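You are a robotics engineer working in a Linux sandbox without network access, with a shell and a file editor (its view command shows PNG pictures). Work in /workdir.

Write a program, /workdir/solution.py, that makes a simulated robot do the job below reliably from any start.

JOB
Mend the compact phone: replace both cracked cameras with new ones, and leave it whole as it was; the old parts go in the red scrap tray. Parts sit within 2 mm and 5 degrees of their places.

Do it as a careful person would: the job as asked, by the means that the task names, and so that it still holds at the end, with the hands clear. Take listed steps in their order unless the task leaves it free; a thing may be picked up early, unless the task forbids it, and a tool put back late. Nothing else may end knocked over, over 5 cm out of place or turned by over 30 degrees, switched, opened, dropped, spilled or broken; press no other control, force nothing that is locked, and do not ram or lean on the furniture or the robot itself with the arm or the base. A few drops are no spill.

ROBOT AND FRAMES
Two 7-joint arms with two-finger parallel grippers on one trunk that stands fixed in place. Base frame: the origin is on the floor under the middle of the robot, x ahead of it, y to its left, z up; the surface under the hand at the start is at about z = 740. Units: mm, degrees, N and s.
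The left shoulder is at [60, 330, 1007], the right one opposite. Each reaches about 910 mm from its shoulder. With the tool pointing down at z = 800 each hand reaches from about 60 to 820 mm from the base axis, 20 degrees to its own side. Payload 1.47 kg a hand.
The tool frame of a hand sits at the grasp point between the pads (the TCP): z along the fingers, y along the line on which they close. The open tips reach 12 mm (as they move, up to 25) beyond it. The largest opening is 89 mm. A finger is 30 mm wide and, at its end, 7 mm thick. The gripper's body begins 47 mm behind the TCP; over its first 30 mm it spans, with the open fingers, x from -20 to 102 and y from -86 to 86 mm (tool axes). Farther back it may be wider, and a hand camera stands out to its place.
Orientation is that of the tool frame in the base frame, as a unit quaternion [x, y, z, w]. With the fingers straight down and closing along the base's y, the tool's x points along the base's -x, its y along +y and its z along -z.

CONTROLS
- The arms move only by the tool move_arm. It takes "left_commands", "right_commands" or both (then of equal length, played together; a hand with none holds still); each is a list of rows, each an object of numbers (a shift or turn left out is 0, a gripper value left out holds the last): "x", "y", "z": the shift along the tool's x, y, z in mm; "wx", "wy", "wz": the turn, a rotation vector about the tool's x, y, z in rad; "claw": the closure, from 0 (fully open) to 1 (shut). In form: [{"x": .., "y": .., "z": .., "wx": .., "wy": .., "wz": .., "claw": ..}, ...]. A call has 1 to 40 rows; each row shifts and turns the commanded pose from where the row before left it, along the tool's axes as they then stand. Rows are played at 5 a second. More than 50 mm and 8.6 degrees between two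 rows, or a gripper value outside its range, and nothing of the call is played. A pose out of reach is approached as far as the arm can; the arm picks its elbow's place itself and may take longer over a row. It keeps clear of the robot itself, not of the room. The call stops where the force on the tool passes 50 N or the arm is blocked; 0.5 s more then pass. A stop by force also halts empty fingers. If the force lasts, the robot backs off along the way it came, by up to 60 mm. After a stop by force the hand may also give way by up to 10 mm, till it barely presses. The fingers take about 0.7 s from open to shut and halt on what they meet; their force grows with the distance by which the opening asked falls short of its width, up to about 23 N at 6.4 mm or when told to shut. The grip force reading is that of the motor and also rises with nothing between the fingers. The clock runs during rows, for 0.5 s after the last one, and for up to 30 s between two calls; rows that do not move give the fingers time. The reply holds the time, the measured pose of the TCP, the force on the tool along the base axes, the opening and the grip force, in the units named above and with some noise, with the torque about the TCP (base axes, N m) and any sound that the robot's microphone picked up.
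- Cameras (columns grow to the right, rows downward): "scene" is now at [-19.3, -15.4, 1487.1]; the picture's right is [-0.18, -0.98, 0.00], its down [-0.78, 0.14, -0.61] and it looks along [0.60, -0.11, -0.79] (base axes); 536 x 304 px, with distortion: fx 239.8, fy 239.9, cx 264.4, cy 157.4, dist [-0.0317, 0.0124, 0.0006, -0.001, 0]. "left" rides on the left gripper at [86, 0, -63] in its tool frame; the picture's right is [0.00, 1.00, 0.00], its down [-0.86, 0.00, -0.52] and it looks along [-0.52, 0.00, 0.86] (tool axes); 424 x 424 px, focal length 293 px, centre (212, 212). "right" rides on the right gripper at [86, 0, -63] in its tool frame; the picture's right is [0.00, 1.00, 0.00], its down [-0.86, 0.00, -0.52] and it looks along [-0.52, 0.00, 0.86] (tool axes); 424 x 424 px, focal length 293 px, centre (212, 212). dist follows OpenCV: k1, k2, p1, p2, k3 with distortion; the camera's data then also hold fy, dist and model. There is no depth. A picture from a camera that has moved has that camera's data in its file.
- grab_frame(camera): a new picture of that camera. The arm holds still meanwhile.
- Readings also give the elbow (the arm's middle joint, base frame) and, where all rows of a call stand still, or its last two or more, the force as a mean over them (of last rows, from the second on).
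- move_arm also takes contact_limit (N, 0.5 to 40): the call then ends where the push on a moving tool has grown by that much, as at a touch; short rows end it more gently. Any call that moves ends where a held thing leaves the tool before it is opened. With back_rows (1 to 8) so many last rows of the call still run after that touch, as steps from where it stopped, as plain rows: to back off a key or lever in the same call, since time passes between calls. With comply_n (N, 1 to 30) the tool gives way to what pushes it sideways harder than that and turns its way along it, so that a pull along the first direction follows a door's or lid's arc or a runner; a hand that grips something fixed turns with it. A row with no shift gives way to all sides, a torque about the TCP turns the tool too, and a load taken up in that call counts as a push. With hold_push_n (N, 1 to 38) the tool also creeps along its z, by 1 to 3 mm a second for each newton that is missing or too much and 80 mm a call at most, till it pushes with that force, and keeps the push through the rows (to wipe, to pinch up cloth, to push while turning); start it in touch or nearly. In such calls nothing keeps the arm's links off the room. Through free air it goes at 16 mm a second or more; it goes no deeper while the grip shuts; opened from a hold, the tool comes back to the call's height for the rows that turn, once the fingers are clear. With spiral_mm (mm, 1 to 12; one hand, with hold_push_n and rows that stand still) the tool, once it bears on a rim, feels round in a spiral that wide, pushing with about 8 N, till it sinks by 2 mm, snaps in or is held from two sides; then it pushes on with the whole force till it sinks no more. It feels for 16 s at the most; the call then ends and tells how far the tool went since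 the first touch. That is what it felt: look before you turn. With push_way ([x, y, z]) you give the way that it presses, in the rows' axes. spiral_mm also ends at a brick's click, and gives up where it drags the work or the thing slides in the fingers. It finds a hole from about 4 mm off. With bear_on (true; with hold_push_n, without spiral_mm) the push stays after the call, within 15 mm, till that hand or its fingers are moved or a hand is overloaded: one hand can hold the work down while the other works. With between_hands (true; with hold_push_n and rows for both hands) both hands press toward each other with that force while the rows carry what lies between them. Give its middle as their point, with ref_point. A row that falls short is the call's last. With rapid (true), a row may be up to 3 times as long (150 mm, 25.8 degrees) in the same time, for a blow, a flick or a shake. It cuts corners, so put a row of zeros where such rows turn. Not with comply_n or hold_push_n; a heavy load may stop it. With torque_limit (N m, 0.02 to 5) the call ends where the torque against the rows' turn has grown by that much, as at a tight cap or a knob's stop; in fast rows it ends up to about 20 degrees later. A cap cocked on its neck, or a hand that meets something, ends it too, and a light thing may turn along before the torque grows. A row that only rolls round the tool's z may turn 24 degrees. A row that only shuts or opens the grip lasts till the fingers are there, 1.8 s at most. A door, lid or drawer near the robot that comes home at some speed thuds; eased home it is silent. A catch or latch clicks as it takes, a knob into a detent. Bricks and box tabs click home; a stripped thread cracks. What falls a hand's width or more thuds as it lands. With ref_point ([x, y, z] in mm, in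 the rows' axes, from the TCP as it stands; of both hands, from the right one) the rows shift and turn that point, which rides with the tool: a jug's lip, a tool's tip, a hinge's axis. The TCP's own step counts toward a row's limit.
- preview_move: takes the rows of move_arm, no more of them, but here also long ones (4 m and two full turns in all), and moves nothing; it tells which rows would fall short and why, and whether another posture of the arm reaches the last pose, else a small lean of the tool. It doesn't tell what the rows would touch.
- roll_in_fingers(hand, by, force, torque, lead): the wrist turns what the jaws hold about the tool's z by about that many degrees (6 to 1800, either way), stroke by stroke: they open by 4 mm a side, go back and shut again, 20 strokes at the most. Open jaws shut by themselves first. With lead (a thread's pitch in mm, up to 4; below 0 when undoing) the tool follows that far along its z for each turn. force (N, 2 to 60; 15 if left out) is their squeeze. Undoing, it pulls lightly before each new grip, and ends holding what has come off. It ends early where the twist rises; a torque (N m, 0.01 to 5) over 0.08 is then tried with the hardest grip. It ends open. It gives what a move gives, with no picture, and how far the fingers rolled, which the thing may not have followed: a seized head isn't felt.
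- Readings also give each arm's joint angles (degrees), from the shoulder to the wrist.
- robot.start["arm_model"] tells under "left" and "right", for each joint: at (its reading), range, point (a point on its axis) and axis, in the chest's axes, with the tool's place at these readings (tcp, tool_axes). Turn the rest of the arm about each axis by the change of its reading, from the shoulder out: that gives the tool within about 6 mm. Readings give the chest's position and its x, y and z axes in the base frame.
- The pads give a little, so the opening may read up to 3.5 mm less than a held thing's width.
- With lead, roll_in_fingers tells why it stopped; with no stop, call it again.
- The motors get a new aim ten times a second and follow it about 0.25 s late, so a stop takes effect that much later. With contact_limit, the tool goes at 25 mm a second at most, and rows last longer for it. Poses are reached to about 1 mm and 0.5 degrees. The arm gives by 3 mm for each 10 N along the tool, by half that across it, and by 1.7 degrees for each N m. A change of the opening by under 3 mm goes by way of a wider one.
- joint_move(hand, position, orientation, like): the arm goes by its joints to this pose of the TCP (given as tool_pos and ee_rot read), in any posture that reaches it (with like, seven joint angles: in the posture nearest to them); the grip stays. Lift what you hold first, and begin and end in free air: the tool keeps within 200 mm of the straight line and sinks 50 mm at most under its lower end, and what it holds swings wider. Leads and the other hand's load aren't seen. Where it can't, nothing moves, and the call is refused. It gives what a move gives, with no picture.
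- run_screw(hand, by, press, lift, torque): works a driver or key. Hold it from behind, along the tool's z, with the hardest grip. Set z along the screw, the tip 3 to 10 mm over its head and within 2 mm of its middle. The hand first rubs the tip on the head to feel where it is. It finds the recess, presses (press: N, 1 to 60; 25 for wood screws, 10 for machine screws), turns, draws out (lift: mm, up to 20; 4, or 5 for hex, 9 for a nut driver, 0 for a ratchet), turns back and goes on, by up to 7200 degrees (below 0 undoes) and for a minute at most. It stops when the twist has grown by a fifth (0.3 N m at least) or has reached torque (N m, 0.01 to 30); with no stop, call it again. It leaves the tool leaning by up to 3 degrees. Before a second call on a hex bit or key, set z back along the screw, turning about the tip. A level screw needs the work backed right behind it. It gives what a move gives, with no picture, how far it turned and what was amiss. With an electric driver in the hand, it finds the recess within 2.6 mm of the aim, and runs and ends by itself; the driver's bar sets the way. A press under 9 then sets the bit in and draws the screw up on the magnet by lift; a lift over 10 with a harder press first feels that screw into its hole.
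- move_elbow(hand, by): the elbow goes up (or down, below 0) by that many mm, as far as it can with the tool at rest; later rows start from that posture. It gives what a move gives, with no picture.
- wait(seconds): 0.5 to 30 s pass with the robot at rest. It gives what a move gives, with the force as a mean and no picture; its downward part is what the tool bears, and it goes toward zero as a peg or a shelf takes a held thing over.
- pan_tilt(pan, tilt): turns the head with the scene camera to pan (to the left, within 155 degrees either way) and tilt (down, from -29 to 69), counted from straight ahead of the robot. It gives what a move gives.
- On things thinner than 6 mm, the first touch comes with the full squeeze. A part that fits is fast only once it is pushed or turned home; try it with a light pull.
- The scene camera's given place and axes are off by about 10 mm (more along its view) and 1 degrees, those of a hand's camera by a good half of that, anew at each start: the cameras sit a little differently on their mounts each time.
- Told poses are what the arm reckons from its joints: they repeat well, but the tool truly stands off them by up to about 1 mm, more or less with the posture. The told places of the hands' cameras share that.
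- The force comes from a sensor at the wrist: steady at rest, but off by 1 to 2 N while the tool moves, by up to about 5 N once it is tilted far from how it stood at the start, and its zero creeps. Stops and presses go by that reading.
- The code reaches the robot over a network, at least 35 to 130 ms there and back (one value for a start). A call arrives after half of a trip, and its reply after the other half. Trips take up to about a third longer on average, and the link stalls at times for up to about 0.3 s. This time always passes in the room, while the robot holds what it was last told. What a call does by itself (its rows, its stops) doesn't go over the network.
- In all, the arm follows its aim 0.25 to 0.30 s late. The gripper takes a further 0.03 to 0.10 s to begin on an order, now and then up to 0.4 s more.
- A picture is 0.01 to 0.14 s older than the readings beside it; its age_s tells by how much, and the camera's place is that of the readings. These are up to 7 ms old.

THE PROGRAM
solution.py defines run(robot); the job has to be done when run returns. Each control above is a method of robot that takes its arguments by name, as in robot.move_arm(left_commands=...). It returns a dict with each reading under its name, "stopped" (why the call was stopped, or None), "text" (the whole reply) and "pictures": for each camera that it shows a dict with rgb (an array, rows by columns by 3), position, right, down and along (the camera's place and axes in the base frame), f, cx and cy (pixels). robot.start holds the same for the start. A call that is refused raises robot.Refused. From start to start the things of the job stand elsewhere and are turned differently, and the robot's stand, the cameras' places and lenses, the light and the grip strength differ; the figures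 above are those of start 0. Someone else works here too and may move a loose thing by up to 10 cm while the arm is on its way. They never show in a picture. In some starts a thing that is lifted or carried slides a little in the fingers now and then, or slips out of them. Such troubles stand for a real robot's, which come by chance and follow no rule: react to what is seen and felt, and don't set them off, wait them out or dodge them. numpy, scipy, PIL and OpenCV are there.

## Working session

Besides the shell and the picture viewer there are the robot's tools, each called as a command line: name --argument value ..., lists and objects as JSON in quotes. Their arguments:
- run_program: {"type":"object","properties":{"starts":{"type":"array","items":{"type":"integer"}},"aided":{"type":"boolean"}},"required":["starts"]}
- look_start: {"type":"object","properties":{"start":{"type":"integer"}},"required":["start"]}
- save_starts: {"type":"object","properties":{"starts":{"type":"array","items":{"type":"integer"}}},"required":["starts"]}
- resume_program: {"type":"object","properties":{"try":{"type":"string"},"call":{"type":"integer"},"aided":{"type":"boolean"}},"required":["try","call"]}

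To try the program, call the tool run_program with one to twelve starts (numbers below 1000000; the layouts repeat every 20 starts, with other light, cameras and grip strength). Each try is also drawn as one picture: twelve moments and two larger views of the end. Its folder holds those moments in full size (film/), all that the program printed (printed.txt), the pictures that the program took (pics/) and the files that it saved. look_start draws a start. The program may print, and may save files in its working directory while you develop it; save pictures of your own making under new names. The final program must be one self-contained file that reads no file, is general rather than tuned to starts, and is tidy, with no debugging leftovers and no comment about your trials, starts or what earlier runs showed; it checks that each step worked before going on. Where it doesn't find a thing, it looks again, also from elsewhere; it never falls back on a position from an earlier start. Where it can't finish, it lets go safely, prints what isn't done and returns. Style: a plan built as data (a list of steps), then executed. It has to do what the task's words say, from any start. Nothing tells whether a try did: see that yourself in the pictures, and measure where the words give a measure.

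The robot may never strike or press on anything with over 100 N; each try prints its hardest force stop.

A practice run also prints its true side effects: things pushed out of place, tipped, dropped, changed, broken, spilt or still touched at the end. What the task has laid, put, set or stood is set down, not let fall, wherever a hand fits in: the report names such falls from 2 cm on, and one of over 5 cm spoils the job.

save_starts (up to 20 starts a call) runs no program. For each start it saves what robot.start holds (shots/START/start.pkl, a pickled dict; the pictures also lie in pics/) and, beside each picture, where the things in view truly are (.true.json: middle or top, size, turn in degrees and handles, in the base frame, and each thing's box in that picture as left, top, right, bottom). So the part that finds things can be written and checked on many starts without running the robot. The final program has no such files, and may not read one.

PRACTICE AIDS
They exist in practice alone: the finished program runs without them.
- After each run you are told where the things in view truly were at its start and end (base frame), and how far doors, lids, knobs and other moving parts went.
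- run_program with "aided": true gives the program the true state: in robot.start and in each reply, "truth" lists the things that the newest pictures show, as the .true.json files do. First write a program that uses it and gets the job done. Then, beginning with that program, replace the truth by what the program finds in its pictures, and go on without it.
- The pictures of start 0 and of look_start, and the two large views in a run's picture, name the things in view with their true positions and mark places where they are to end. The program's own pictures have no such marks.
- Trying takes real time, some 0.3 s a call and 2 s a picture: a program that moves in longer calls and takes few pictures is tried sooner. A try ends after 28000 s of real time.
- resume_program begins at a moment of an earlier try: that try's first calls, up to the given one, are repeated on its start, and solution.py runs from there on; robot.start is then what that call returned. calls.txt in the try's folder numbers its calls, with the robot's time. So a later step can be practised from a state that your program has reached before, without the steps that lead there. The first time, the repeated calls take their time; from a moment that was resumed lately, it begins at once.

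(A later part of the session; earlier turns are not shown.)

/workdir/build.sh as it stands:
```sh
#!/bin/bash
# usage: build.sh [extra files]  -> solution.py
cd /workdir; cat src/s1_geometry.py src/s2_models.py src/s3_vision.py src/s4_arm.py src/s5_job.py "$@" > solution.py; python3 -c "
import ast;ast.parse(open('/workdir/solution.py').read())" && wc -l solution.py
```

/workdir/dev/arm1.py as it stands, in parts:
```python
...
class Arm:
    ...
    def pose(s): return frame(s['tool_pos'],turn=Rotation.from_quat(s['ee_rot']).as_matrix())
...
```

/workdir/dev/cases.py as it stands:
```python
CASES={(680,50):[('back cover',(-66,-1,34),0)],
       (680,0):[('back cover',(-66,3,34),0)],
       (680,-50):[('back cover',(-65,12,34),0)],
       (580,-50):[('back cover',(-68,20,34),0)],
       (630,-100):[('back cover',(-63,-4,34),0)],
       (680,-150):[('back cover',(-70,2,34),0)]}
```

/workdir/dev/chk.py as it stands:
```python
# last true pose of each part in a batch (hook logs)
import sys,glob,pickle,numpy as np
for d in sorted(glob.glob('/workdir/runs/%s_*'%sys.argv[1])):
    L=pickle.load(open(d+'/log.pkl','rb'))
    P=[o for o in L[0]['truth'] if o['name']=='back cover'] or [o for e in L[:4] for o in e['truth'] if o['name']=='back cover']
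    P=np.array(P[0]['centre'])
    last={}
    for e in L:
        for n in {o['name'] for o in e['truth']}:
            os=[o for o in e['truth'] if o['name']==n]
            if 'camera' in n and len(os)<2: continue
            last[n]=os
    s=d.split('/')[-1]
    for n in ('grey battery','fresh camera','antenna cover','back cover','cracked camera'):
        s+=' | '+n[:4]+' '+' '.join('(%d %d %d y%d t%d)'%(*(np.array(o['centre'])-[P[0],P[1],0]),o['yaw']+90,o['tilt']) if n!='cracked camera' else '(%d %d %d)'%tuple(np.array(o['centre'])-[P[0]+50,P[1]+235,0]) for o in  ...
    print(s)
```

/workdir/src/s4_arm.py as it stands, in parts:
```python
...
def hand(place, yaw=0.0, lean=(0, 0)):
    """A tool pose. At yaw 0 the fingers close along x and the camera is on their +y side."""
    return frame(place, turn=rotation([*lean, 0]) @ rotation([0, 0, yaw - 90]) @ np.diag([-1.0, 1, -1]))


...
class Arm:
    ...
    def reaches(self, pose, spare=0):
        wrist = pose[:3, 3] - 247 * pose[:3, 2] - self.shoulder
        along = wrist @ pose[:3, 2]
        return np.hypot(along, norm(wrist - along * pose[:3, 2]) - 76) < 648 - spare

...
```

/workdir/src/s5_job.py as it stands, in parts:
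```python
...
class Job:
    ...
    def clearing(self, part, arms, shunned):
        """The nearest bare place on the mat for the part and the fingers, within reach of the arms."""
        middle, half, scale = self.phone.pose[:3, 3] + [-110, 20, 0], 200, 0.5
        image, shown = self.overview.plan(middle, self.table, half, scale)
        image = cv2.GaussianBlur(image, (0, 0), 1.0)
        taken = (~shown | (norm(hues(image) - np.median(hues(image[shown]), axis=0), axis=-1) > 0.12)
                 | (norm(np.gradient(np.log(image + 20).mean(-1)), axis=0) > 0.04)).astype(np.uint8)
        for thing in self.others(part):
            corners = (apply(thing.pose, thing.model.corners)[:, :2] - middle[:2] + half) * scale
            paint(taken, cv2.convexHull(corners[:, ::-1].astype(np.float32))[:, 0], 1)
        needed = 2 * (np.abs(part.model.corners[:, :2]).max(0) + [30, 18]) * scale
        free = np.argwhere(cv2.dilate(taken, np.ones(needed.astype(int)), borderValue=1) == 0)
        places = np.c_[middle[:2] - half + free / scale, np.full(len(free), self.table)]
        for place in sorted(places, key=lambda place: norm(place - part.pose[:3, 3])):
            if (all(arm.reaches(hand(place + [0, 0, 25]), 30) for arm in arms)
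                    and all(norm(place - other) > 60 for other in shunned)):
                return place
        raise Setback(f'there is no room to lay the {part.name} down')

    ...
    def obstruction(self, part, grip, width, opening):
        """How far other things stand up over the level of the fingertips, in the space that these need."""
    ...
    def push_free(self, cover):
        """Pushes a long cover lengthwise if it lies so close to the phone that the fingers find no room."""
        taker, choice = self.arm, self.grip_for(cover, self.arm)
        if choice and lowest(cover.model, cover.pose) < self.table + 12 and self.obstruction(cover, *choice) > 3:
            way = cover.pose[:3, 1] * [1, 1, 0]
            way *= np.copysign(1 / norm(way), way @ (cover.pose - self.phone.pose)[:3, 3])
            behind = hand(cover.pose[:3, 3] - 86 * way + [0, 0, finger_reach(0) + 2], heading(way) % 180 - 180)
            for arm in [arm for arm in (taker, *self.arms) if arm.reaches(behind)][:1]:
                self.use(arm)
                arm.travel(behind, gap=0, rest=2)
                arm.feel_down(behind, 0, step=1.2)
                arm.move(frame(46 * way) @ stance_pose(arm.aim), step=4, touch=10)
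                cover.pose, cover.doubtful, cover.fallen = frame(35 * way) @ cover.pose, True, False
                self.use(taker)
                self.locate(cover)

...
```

View /tmp/s.png

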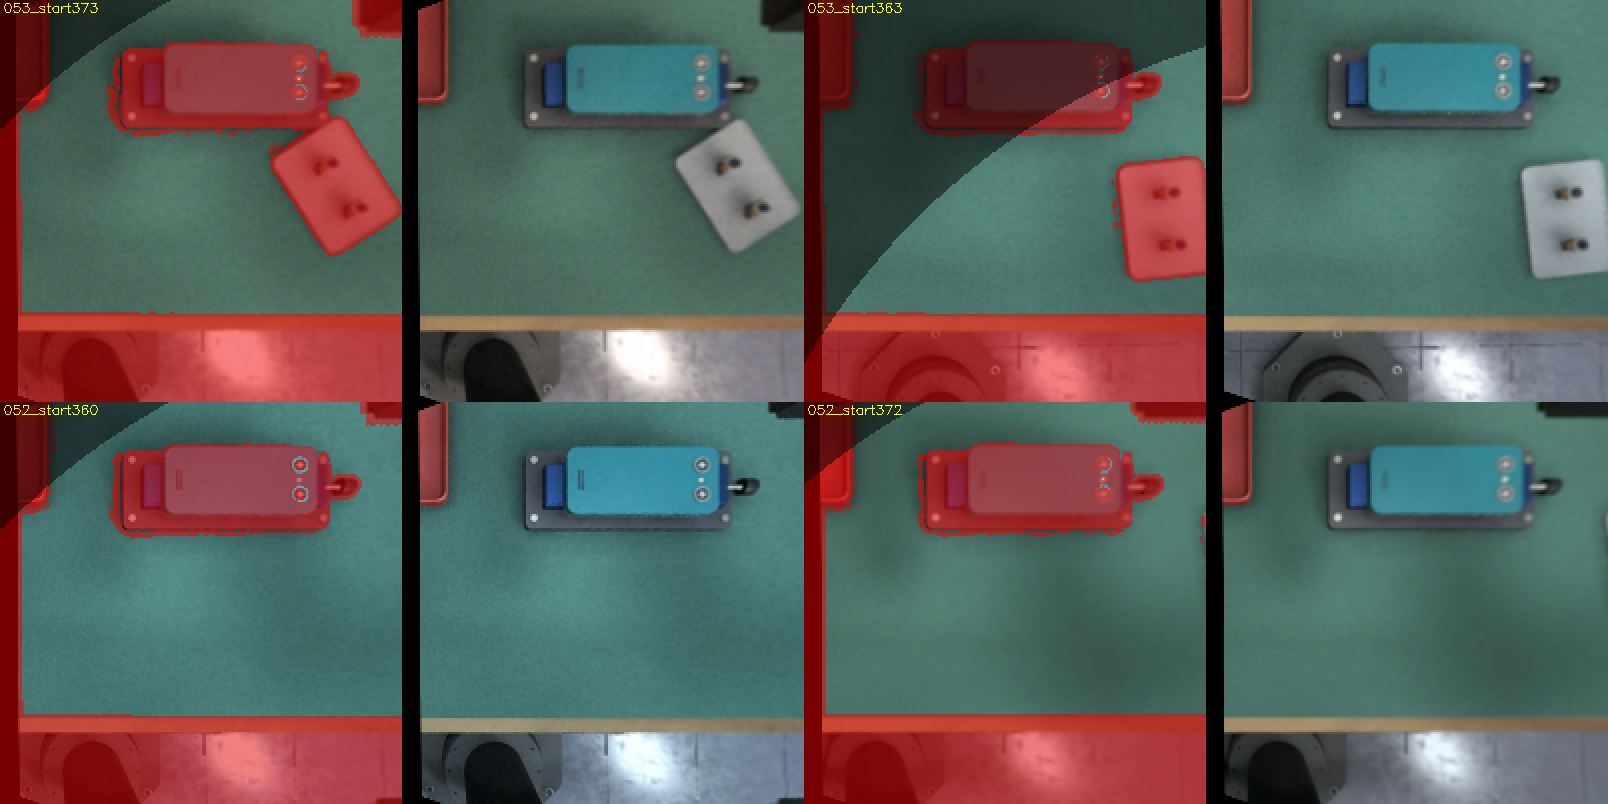

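```bash
cd /workdir && python3 - <<'E'
p='src/s5_job.py'; s=open(p).read()
def sub(old,new):
    global s
    assert s.count(old)==1,old
    s=s.replace(old,new)
sub("""        needed = 2 * (np.abs(part.model.corners[:, :2]).max(0) + [30, 18]) * scale
        free = np.argwhere(cv2.dilate(taken, np.ones(needed.astype(int)), borderValue=1) == 0)
        places = np.c_[middle[:2] - half + free / scale, np.full(len(free), self.table)]
        for place in sorted(places, key=lambda place: norm(place - part.pose[:3, 3])):
            if (all(arm.reaches(hand(place + [0, 0, 25]), 30) for arm in arms)
                    and all(norm(place - other) > 60 for other in shunned)):
                return place
""","""        for margins, spare_reach in (((30, 18), 30), ((23, 10), 20), ((17, 5), 12)):
            needed = 2 * (np.abs(part.model.corners[:, :2]).max(0) + margins) * scale
            free = np.argwhere(cv2.dilate(taken, np.ones(needed.astype(int)), borderValue=1) == 0)
            places = np.c_[middle[:2] - half + free / scale, np.full(len(free), self.table)]
            for place in sorted(places, key=lambda place: norm(place - part.pose[:3, 3])):
                if (all(arm.reaches(hand(place + [0, 0, 25]), spare_reach) for arm in arms)
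                        and all(norm(place - other) > 60 for other in shunned)):
                    return place
""")
sub('''"""The nearest bare place on the mat for the part and the fingers, within reach of the arms."""''',
    '''"""The nearest bare place on the mat for the part and the fingers, within reach of the arms; roomy if it can."""''')
sub("self.obstruction(cover, *choice) > 3:","self.obstruction(cover, *choice) > 1:")
sub('''"""The nearest bare place on the mat for the part and the fingers, within reach of the arms; roomy if it can."""''',
    '''"""The nearest bare place on the mat that the arms reach, with as much room for the fingers as there is."""''')
open(p,'w').write(s)
E
awk 'length>120' src/*.py; ./build.sh dev/hook.py dev/x5.py dev/cases.py; sed -n '/fit_in back cover/,$p' runs/053_start363/trace.txt | grep -v sightings | cut -c1-165 | head -50;  grep -B12 -A12 "fingers missed" runs/053_start367/trace.txt | grep -v sightings | cut -c1-165 | head -40
```

```text
1490 solution.py
  325 fit_in back cover
  326  recheck -> back cover v58 True 0.95 T(607.2 47.7 740.2 y0.7 t0.0)
  326  grasp back cover
  335   feel_down -> -0.25 xy [ 0.2 -0.5] F [0.1, 0.1, 0.0] gap 0.0
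  343      * back cover (610.0, 13.0, 745.0) -89.0 0
  343      * spares board (551.0, -95.0, 745.0) -90.0 0
  345   inspect -> back cover at [607.7  12.7 740.2]: [0.83 T(610.2 13.0 740.6 y0.7 t0.1)]
  345   confirm -> back cover True -1.00 T(610.2 13.0 740.6 y0.7 t0.1)
  345   push_free -> 
  355   recheck -> back cover v62 True 0.94 T(610.5 13.1 740.2 y0.7 t0.1)
  361   feel_down -> 4.45 xy [ 0.4 -0.4] F [-0.4, 0.4, 1.0] gap 74.4
  364   feel_down -> 7.35 xy [ 0.8 -0.7] F [0.7, 0.4, 1.5] gap 62.8
  366   set_gap -> 0.0 F [-1.6, -0.4, 7.2]
  369   set_gap -> 6.0 F [-0.4, -0.1, 2.6]
  369 PRINT fit the back cover: the fingers missed the back cover
  370 fit_in back cover
  374  inspect -> back cover at [610.5  13.1 740.2]: [0.89 T(610.4 13.2 740.3 y0.8 t0.0)]
  374  confirm -> back cover True -1.00 T(610.4 13.2 740.3 y0.8 t0.0)
  374  grasp back cover
  374   push_free -> 
  386   recheck -> back cover v66 True 0.80 T(610.5 13.9 740.9 y0.9 t0.0)
  392   feel_down -> 4.01 xy [-0.1  0. ] F [-0.3, 0.0, 0.6] gap 74.8
  396   feel_down -> 7.01 xy [ 1.  -0.2] F [-0.5, 0.0, 2.1] gap 63.2
  397   set_gap -> 0.0 F [-2.5, -0.5, 7.8]
  399   set_gap -> 5.6 F [0.1, -0.3, 2.2]
  399 PRINT fit the back cover: the fingers missed the back cover
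  400 fit_in back cover
  409  inspect -> back cover at [610.5  13.9 740.9]: [0.82 T(610.9 13.4 740.5 y1.0 t1.0)]
  409  confirm -> back cover True -1.00 T(610.9 13.4 740.5 y1.0 t1.0)
  409  grasp back cover
  421   feel_down -> -1.92 xy [0.2 0.2] F [-0.4, 0.0, 0.3] gap 0.0
  429      * back cover (612.0, -22.0, 745.0) -89.0 0
  429      * spares board (545.0, -119.0, 745.0) -106.0 0
  431   inspect -> back cover at [611.5 -21.6 740.5]: [0.88 T(612.2 -22.2 740.4 y0.6 t0.4)]
  431   confirm -> back cover True -1.00 T(612.2 -22.2 740.4 y0.6 t0.4)
  431   push_free -> 
  440   recheck -> back cover v72 True 0.89 T(612.5 -22.4 740.5 y0.6 t0.3)
  444   feel_down -> 10.92 xy [-0.5 -0.3] F [-0.2, -0.1, 0.4] gap 74.8
  447   feel_down -> 7.92 xy [ 0.7 -0.1] F [0.3, 0.2, 0.6] gap 63.2
  449   set_gap -> 0.0 F [0.4, 0.0, 3.9]
  451   set_gap -> 10.4 F [-0.1, 0.6, 5.9]
  451 PRINT fit the back cover: the fingers missed the back cover
  452 fit_in back cover
  454     * back cover (609.0, -22.0, 745.0) -90.0 0
  456  inspect -> back cover at [612.5 -22.4 740.5]: [0.94 T(609.9 -21.9 740.1 y0.1 t0.0)]
  456  confirm -> back cover True -1.00 T(609.9 -21.9 740.1 y0.1 t0.0)
  456  grasp back cover
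  456   push_free -> 
  468   recheck -> back cover v76 True 0.90 T(609.8 -21.1 740.6 y0.3 t0.1)
  473   feel_down -> 7.86 xy [0.3 0.1] F [-0.4, 0.3, 0.5] gap 74.8
   74  grasp back cover
   89   feel_down -> 0.72 xy [-0.1 -0.2] F [-0.3, 0.5, -0.1] gap 0.0
   97      * back cover (610.0, -114.0, 745.0) -90.0 0
  100   inspect -> back cover at [ 610.5 -113.2  739.5]: [0.80 T(610.6 -114.2 739.9 y-0.5 t0.9)]
  100   confirm -> back cover True -1.00 T(610.6 -114.2 739.9 y-0.5 t0.9)
  100   push_free -> 
  108   recheck -> back cover v21 True 0.78 T(610.4 -114.9 739.8 y-0.5 t0.9)
  113   feel_down -> 4.52 xy [0.5 0.2] F [-0.8, -0.1, 1.4] gap 74.9
  117   feel_down -> 7.22 xy [1.  0.1] F [-0.5, -0.3, 2.3] gap 62.9
  118   set_gap -> 0.0 F [-2.0, 0.6, 6.3]
  121   set_gap -> 6.5 F [-0.1, -0.3, 0.7]
  121 PRINT take off the back cover: the fingers missed the back cover
  122 take_off back cover
  124     * back cover (611.0, -114.0, 745.0) -90.0 0
  126  inspect -> back cover at [ 610.4 -114.9  739.8]: [0.96 T(611.3 -114.4 739.9 y-0.3 t0.0)]
  126  confirm -> back cover True -1.00 T(611.3 -114.4 739.9 y-0.3 t0.0)
  126  grasp back cover
  126   push_free -> 
  139   recheck -> back cover v25 True 0.93 T(611.3 -114.3 739.9 y-0.3 t0.0)
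  144   feel_down -> 4.48 xy [0.1 0.4] F [-0.5, 0.4, 1.2] gap 74.9
  147   feel_down -> 7.18 xy [ 0.3 -0. ] F [0.6, 0.5, 0.8] gap 63.2
  148   set_gap -> 0.0 F [-1.5, -0.2, 4.8]
  150   set_gap -> 6.8 F [-0.8, 0.3, 2.3]
  150 PRINT take off the back cover: the fingers missed the back cover
  152 take_off back cover
  158     * back cover (612.0, -114.0, 745.0) -90.0 0
  160  inspect -> back cover at [ 611.3 -114.3  739.9]: [0.92 T(611.7 -114.0 739.9 y-0.4 t0.0)]
  160  confirm -> back cover True -1.00 T(611.7 -114.0 739.9 y-0.4 t0.0)
  160  grasp back cover
  173   feel_down -> 0.17 xy [-0.3 -0.1] F [0.3, 0.3, 0.3] gap 0.0
  181      * back cover (612.0, -79.0, 745.0) -90.0 0
  183   inspect -> back cover at [611.9 -79.  739.9]: [0.93 T(611.9 -79.7 739.7 y-0.5 t0.1)]
  183   confirm -> back cover True -1.00 T(611.9 -79.7 739.7 y-0.5 t0.1)
  183   push_free -> 
```

run_program --starts '[373,367,378,383]' --aided true

```text
start 373: the program ran to its end; ended at 377 s after 294 calls; force stops 0; side effects: none; picture: runs/054_start373/film.png
truly, at the start (base frame, mm): fresh camera middle [461.0, -170.0, 755.0], turned -57.0 degrees; fresh camera middle [503.0, -143.0, 755.0], turned -57.0 degrees; back cover middle [580.0, -50.0, 771.0], turned -90.0 degrees; mend scrap top [630.0, 185.0, 744.0], turned -90.0 degrees; spares board middle [485.0, -161.0, 745.0], turned -57.0 degrees; red scrap tray middle [630.0, 185.0, 750.0], turned -90.0 degrees
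truly, at the end (base frame, mm): fresh camera middle [567.0, -97.0, 771.0], turned -90.0 degrees; fresh camera middle [593.0, -97.0, 771.0], turned -90.0 degrees; back cover middle [580.0, -50.0, 771.0], turned -90.0 degrees; mend scrap top [630.0, 185.0, 744.0], turned -90.0 degrees; front cover middle [488.0, 460.0, 749.0], turned -90.0 degrees; screen window middle [570.0, 428.0, 752.0], turned -90.0 degrees; number keypad middle [570.0, 496.0, 754.0], turned -90.0 degrees; fascia parts board middle [560.0, 460.0, 745.0], turned -90.0 degrees; back shell middle [475.0, 665.0, 745.0], turned -90.0 degrees; call keypad middle [645.0, 418.0, 754.0], turned -90.0 degrees; small screen middle [645.0, 488.0, 753.0], turned -90.0 degrees; spares board middle [485.0, -161.0, 745.0], turned -57.0 degrees
DROP back cover (-68, 20, 34)
take off the back cover: the back cover slipped out of the fingers
The phone is mended.
cpu 31 clock   377  pics 72

start 367: the program ran to its end; ended at 477 s after 345 calls; force stops 0; side effects: none; picture: runs/054_start367/film.png
truly, at the start (base frame, mm): fresh camera middle [633.0, -324.0, 755.0], turned -111.0 degrees; fresh camera middle [679.0, -342.0, 755.0], turned -111.0 degrees; back cover middle [680.0, -150.0, 771.0], turned -90.0 degrees; cracked camera middle [667.0, -197.0, 771.0], turned -90.0 degrees; mend scrap top [730.0, 85.0, 744.0], turned -90.0 degrees; spares board middle [654.0, -338.0, 745.0], turned -111.0 degrees; red scrap tray middle [730.0, 85.0, 750.0], turned -90.0 degrees; screen window middle [670.0, 328.0, 752.0], turned -90.0 degrees; front cover middle [588.0, 360.0, 749.0], turned -90.0 degrees; call keypad middle [745.0, 318.0, 754.0], turned -90.0 degrees
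truly, at the end (base frame, mm): back cover middle [680.0, -150.0, 771.0], turned -90.0 degrees; cracked camera middle [704.0, 63.0, 748.0], turned -149.0 degrees; mend scrap top [730.0, 85.0, 744.0], turned -90.0 degrees; front cover middle [588.0, 360.0, 749.0], turned -90.0 degrees; back shell middle [575.0, 565.0, 745.0], turned -90.0 degrees
DROP back cover (-70, 2, 34)
take off the back cover: the back cover slipped out of the fingers
take off the back cover: the fingers missed the back cover
fit the back cover: the back cover has not snapped in
The phone is mended.
cpu 41 clock   477  pics 84

start 378: the program ran to its end; ended at 444 s after 316 calls; force stops 0; side effects: none; picture: runs/054_start378/film.png
truly, at the start (base frame, mm): fresh camera middle [601.0, -201.0, 755.0], turned -97.0 degrees; fresh camera middle [651.0, -207.0, 755.0], turned -97.0 degrees; back cover middle [580.0, -50.0, 771.0], turned -90.0 degrees; cracked camera middle [567.0, -97.0, 771.0], turned -90.0 degrees; cracked camera middle [593.0, -97.0, 771.0], turned -90.0 degrees; mend scrap top [630.0, 185.0, 744.0], turned -90.0 degrees; spares board middle [625.0, -209.0, 745.0], turned -97.0 degrees; red scrap tray middle [630.0, 185.0, 750.0], turned -90.0 degrees; screen window middle [570.0, 428.0, 752.0], turned -90.0 degrees; compact phone leaflet middle [852.0, 13.0, 873.0], turned -99.0 degrees; front cover middle [488.0, 460.0, 749.0], turned -90.0 degrees
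truly, at the end (base frame, mm): back cover middle [580.0, -50.0, 771.0], turned -90.0 degrees; cracked camera middle [603.0, 164.0, 748.0], turned -137.0 degrees; cracked camera middle [604.0, 200.0, 748.0], turned -135.0 degrees; mend scrap top [630.0, 185.0, 744.0], turned -90.0 degrees; front cover middle [488.0, 460.0, 749.0], turned -90.0 degrees; screen window middle [570.0, 428.0, 752.0], turned -90.0 degrees; number keypad middle [570.0, 496.0, 754.0], turned -90.0 degrees; fascia parts board middle [560.0, 460.0, 745.0], turned -90.0 degrees; back shell middle [475.0, 665.0, 745.0], turned -90.0 degrees; call keypad middle [645.0, 418.0, 754.0], turned -90.0 degrees; small screen middle [645.0, 488.0, 753.0], turned -90.0 degrees
DROP back cover (-68, 20, 34)
take off the back cover: the back cover slipped out of the fingers
The phone is mended.
cpu 35 clock   444  pics 77

start 383: the program ran to its end; ended at 451 s after 327 calls; force stops 0; side effects: none; picture: runs/054_start383/film.png
truly, at the start (base frame, mm): fresh camera middle [527.0, -85.0, 755.0], turned -84.0 degrees; fresh camera middle [577.0, -80.0, 755.0], turned -84.0 degrees; back cover middle [680.0, 50.0, 771.0], turned -90.0 degrees; mend scrap top [730.0, 285.0, 744.0], turned -90.0 degrees; spares board middle [553.0, -87.0, 745.0], turned -84.0 degrees; red scrap tray middle [730.0, 285.0, 750.0], turned -90.0 degrees; front cover middle [588.0, 560.0, 749.0], turned -90.0 degrees
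truly, at the end (base frame, mm): back cover middle [680.0, 50.0, 771.0], turned -90.0 degrees; cracked camera middle [702.0, 314.0, 748.0], turned -90.0 degrees; cracked camera middle [700.0, 277.0, 748.0], turned -91.0 degrees; mend scrap top [730.0, 285.0, 744.0], turned -90.0 degrees; front cover middle [588.0, 560.0, 749.0], turned -90.0 degrees
DROP back cover (-66, -1, 34)
take off the back cover: the back cover slipped out of the fingers
fit the back cover: the back cover has not snapped in
The phone is mended.
cpu 35 clock   451  pics 79
```

```bash
cd /workdir && python3 dev/chk.py 054 | cut -c1-200; diff <(cat src/s1_geometry.py src/s2_models.py src/s3_vision.py src/s4_arm.py src/s5_job.py) bak/final_047.py | head -120; grep -h "spares board (" runs/053_start363/trace.txt runs/054_start383/trace.txt | cut -c1-80
```

```text
054_start367 | grey (0 8 769 y0 t0) | fres (13 -47 771 y0 t0) (-13 -47 771 y0 t0) | ante (0 -41 770 y0 t0) | back (0 0 771 y0 t0) | crac (-26 -22 748) (-26 15 748)
054_start373 | grey (0 8 769 y0 t0) | fres (-13 -47 771 y0 t0) (13 -47 771 y0 t0) | ante (0 -41 770 y0 t0) | back (0 0 771 y0 t0) | crac (-27 -22 748) (-27 15 748)
054_start378 | grey (0 8 769 y0 t0) | fres (-13 -47 771 y0 t0) (13 -47 771 y0 t0) | ante (0 -41 770 y0 t0) | back (0 0 771 y0 t1) | crac (-27 -21 748) (-26 15 748)
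054_start383 | grey (0 8 769 y0 t0) | fres (-13 -47 771 y-1 t0) (13 -47 771 y0 t0) | ante (0 -41 770 y0 t0) | back (0 0 771 y0 t0) | crac (-28 29 748) (-30 -8 748)
1017c1017
<         """The nearest bare place on the mat that the arms reach, with as much room for the fingers as there is."""
---
>         """The nearest bare place on the mat for the part and the fingers, within reach of the arms."""
1026,1033c1026,1032
<         for margins, spare_reach in (((30, 18), 30), ((23, 10), 20), ((17, 5), 12)):
<             needed = 2 * (np.abs(part.model.corners[:, :2]).max(0) + margins) * scale
<             free = np.argwhere(cv2.dilate(taken, np.ones(needed.astype(int)), borderValue=1) == 0)
<             places = np.c_[middle[:2] - half + free / scale, np.full(len(free), self.table)]
<             for place in sorted(places, key=lambda place: norm(place - part.pose[:3, 3])):
<                 if (all(arm.reaches(hand(place + [0, 0, 25]), spare_reach) for arm in arms)
<                         and all(norm(place - other) > 60 for other in shunned)):
<                     return place
---
>         needed = 2 * (np.abs(part.model.corners[:, :2]).max(0) + [30, 18]) * scale
>         free = np.argwhere(cv2.dilate(taken, np.ones(needed.astype(int)), borderValue=1) == 0)
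>         places = np.c_[middle[:2] - half + free / scale, np.full(len(free), self.table)]
>         for place in sorted(places, key=lambda place: norm(place - part.pose[:3, 3])):
>             if (all(arm.reaches(hand(place + [0, 0, 25]), 30) for arm in arms)
>                     and all(norm(place - other) > 60 for other in shunned)):
>                 return place
1073,1074c1072
<                 arm.set_gap(opening)
<             if alike(part.pose, expected):
---
>             elif alike(part.pose, expected):
1082,1083c1080,1081
<         taker, choice = self.arm, self.grip_for(cover, self.arm)
<         if choice and lowest(cover.model, cover.pose) < self.table + 12 and self.obstruction(cover, *choice) > 1:
---
>         arm, choice = self.arm, self.grip_for(cover, self.arm)
>         if choice and lowest(cover.model, cover.pose) < self.table + 12 and self.obstruction(cover, *choice) > 3:
1086,1088c1084,1085
<             behind = hand(cover.pose[:3, 3] - 86 * way + [0, 0, finger_reach(0) + 2], heading(way) % 180 - 180)
<             for arm in [arm for arm in (taker, *self.arms) if arm.reaches(behind)][:1]:
<                 self.use(arm)
---
>             behind = hand(cover.pose[:3, 3] - 86 * way + [0, 0, finger_reach(0) + 2], heading(way))
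>             if arm.reaches(behind):
1093d1089
<                 self.use(taker)
1117c1113
<         self.freed += self.seated(part, 5)  # generous, as the two arms measure a little differently
---
>         self.freed += self.seated(part, 2)
1122c1118
<         self.failed_grips.clear()
---
>         self.failed_grips.pop()
1253,1255c1249,1250
<         for part, farthest in ((self.back, -40), (self.battery, -21)):
<             while part.grip[1] > farthest and not arm.reaches(part.pose @ hand(part.grip), 8):
<                 part.grip, part.button = (np.add(at, [0, -5, 0]) for at in (part.grip, part.button))
---
>         while self.back.grip[1] > -40 and not arm.reaches(self.back.pose @ hand(self.back.grip), 8):
>             self.back.grip, self.back.button = (np.add(at, [0, -5, 0]) for at in (self.back.grip, self.back.button))
1305,1315d1299
<     def secure(self, part):
<         """Presses home a part that a knock may have loosened; it is fitted anew only if it has left its seat."""
<         if not part.fast:
<             self.use(self.fitter)
<             self.locate(part)
<             if self.seated(part, 1.5):
<                 self.press(part)
<                 self.locate(part)
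<                 part.fast = self.seated(part, 1.5)
<             self.fit_in(part)
< 
1331c1315
< def execute(job, plan, troubles, reopening=np.inf):
---
> def execute(job, plan, reopening, troubles):
1361c1345
<               ('see that the battery is fast', job.secure, job.battery),
---
>               ('see that the battery is fast', job.fit_in, job.battery),
1368,1369c1352,1353
<     undone = execute(job, survey + repair, troubles, reopening=len(survey))
<     undone += execute(job, [('stand back', job.stand_back)], troubles)
---
>     undone = execute(job, survey + repair, len(survey), troubles)
>     undone += execute(job, [('stand back', job.stand_back)], 1, troubles)
   10      * spares board (553.0, -87.0, 745.0) -84.0 0
  343      * spares board (551.0, -95.0, 745.0) -90.0 0
  429      * spares board (545.0, -119.0, 745.0) -106.0 0
  508      * spares board (539.0, -141.0, 745.0) -122.0 0
  532      * spares board (540.0, -141.0, 745.0) -123.0 0
  565     * spares board (542.0, -141.0, 745.0) -123.0 0
   12      * spares board (553.0, -87.0, 745.0) -84.0 0
```

```bash
cd /workdir; ls; cat build.sh; wc -l src/*.py; ls bak dev
```

```text
bak
build.sh
dev
pics
runs
shots
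solution.py
src
start0
#!/bin/bash
# usage: build.sh [extra files]  -> solution.py
cd /workdir; cat src/s1_geometry.py src/s2_models.py src/s3_vision.py src/s4_arm.py src/s5_job.py "$@" > solution.py; python3 -c "
import ast;ast.parse(open('/workdir/solution.py').read())" && wc -l solution.py
  164 src/s1_geometry.py
   73 src/s2_models.py
  236 src/s3_vision.py
  202 src/s4_arm.py
  695 src/s5_job.py
 1370 total
bak:
final_045.py
final_047.py
sol_024.py
sol_clean_029.py
src1
src2
src3
src4
src5
src6

dev:
a1.py
a2.py
arm1.py
blindhover.py
c1.py
c2.py
c3.py
c4.py
c5.py
c6.py
c7.py
c8.py
cases.py
chk.py
e1.py
e2.py
e3.py
e4.py
e5.py
e6.py
e7.py
e8.py
e9.py
ed.py
ends.py
h.py
hook.py
jolt.py
lg.py
lib0.py
m1.py
m2.py
m3.py
m4.py
m5.py
m6.py
miss.py
mont.py
p1.py
p2.py
p3.py
p4.py
p5.py
p6.py
p7.py
p8.py
p9.py
salt.py
sum.sh
t1.py
t2.py
t3.py
t4.py
t5.py
t6.py
tv.py
ua.py
v0.py
vv.py
x1.py
x2.py
x3.py
x4.py
x5.py
x6.py
```

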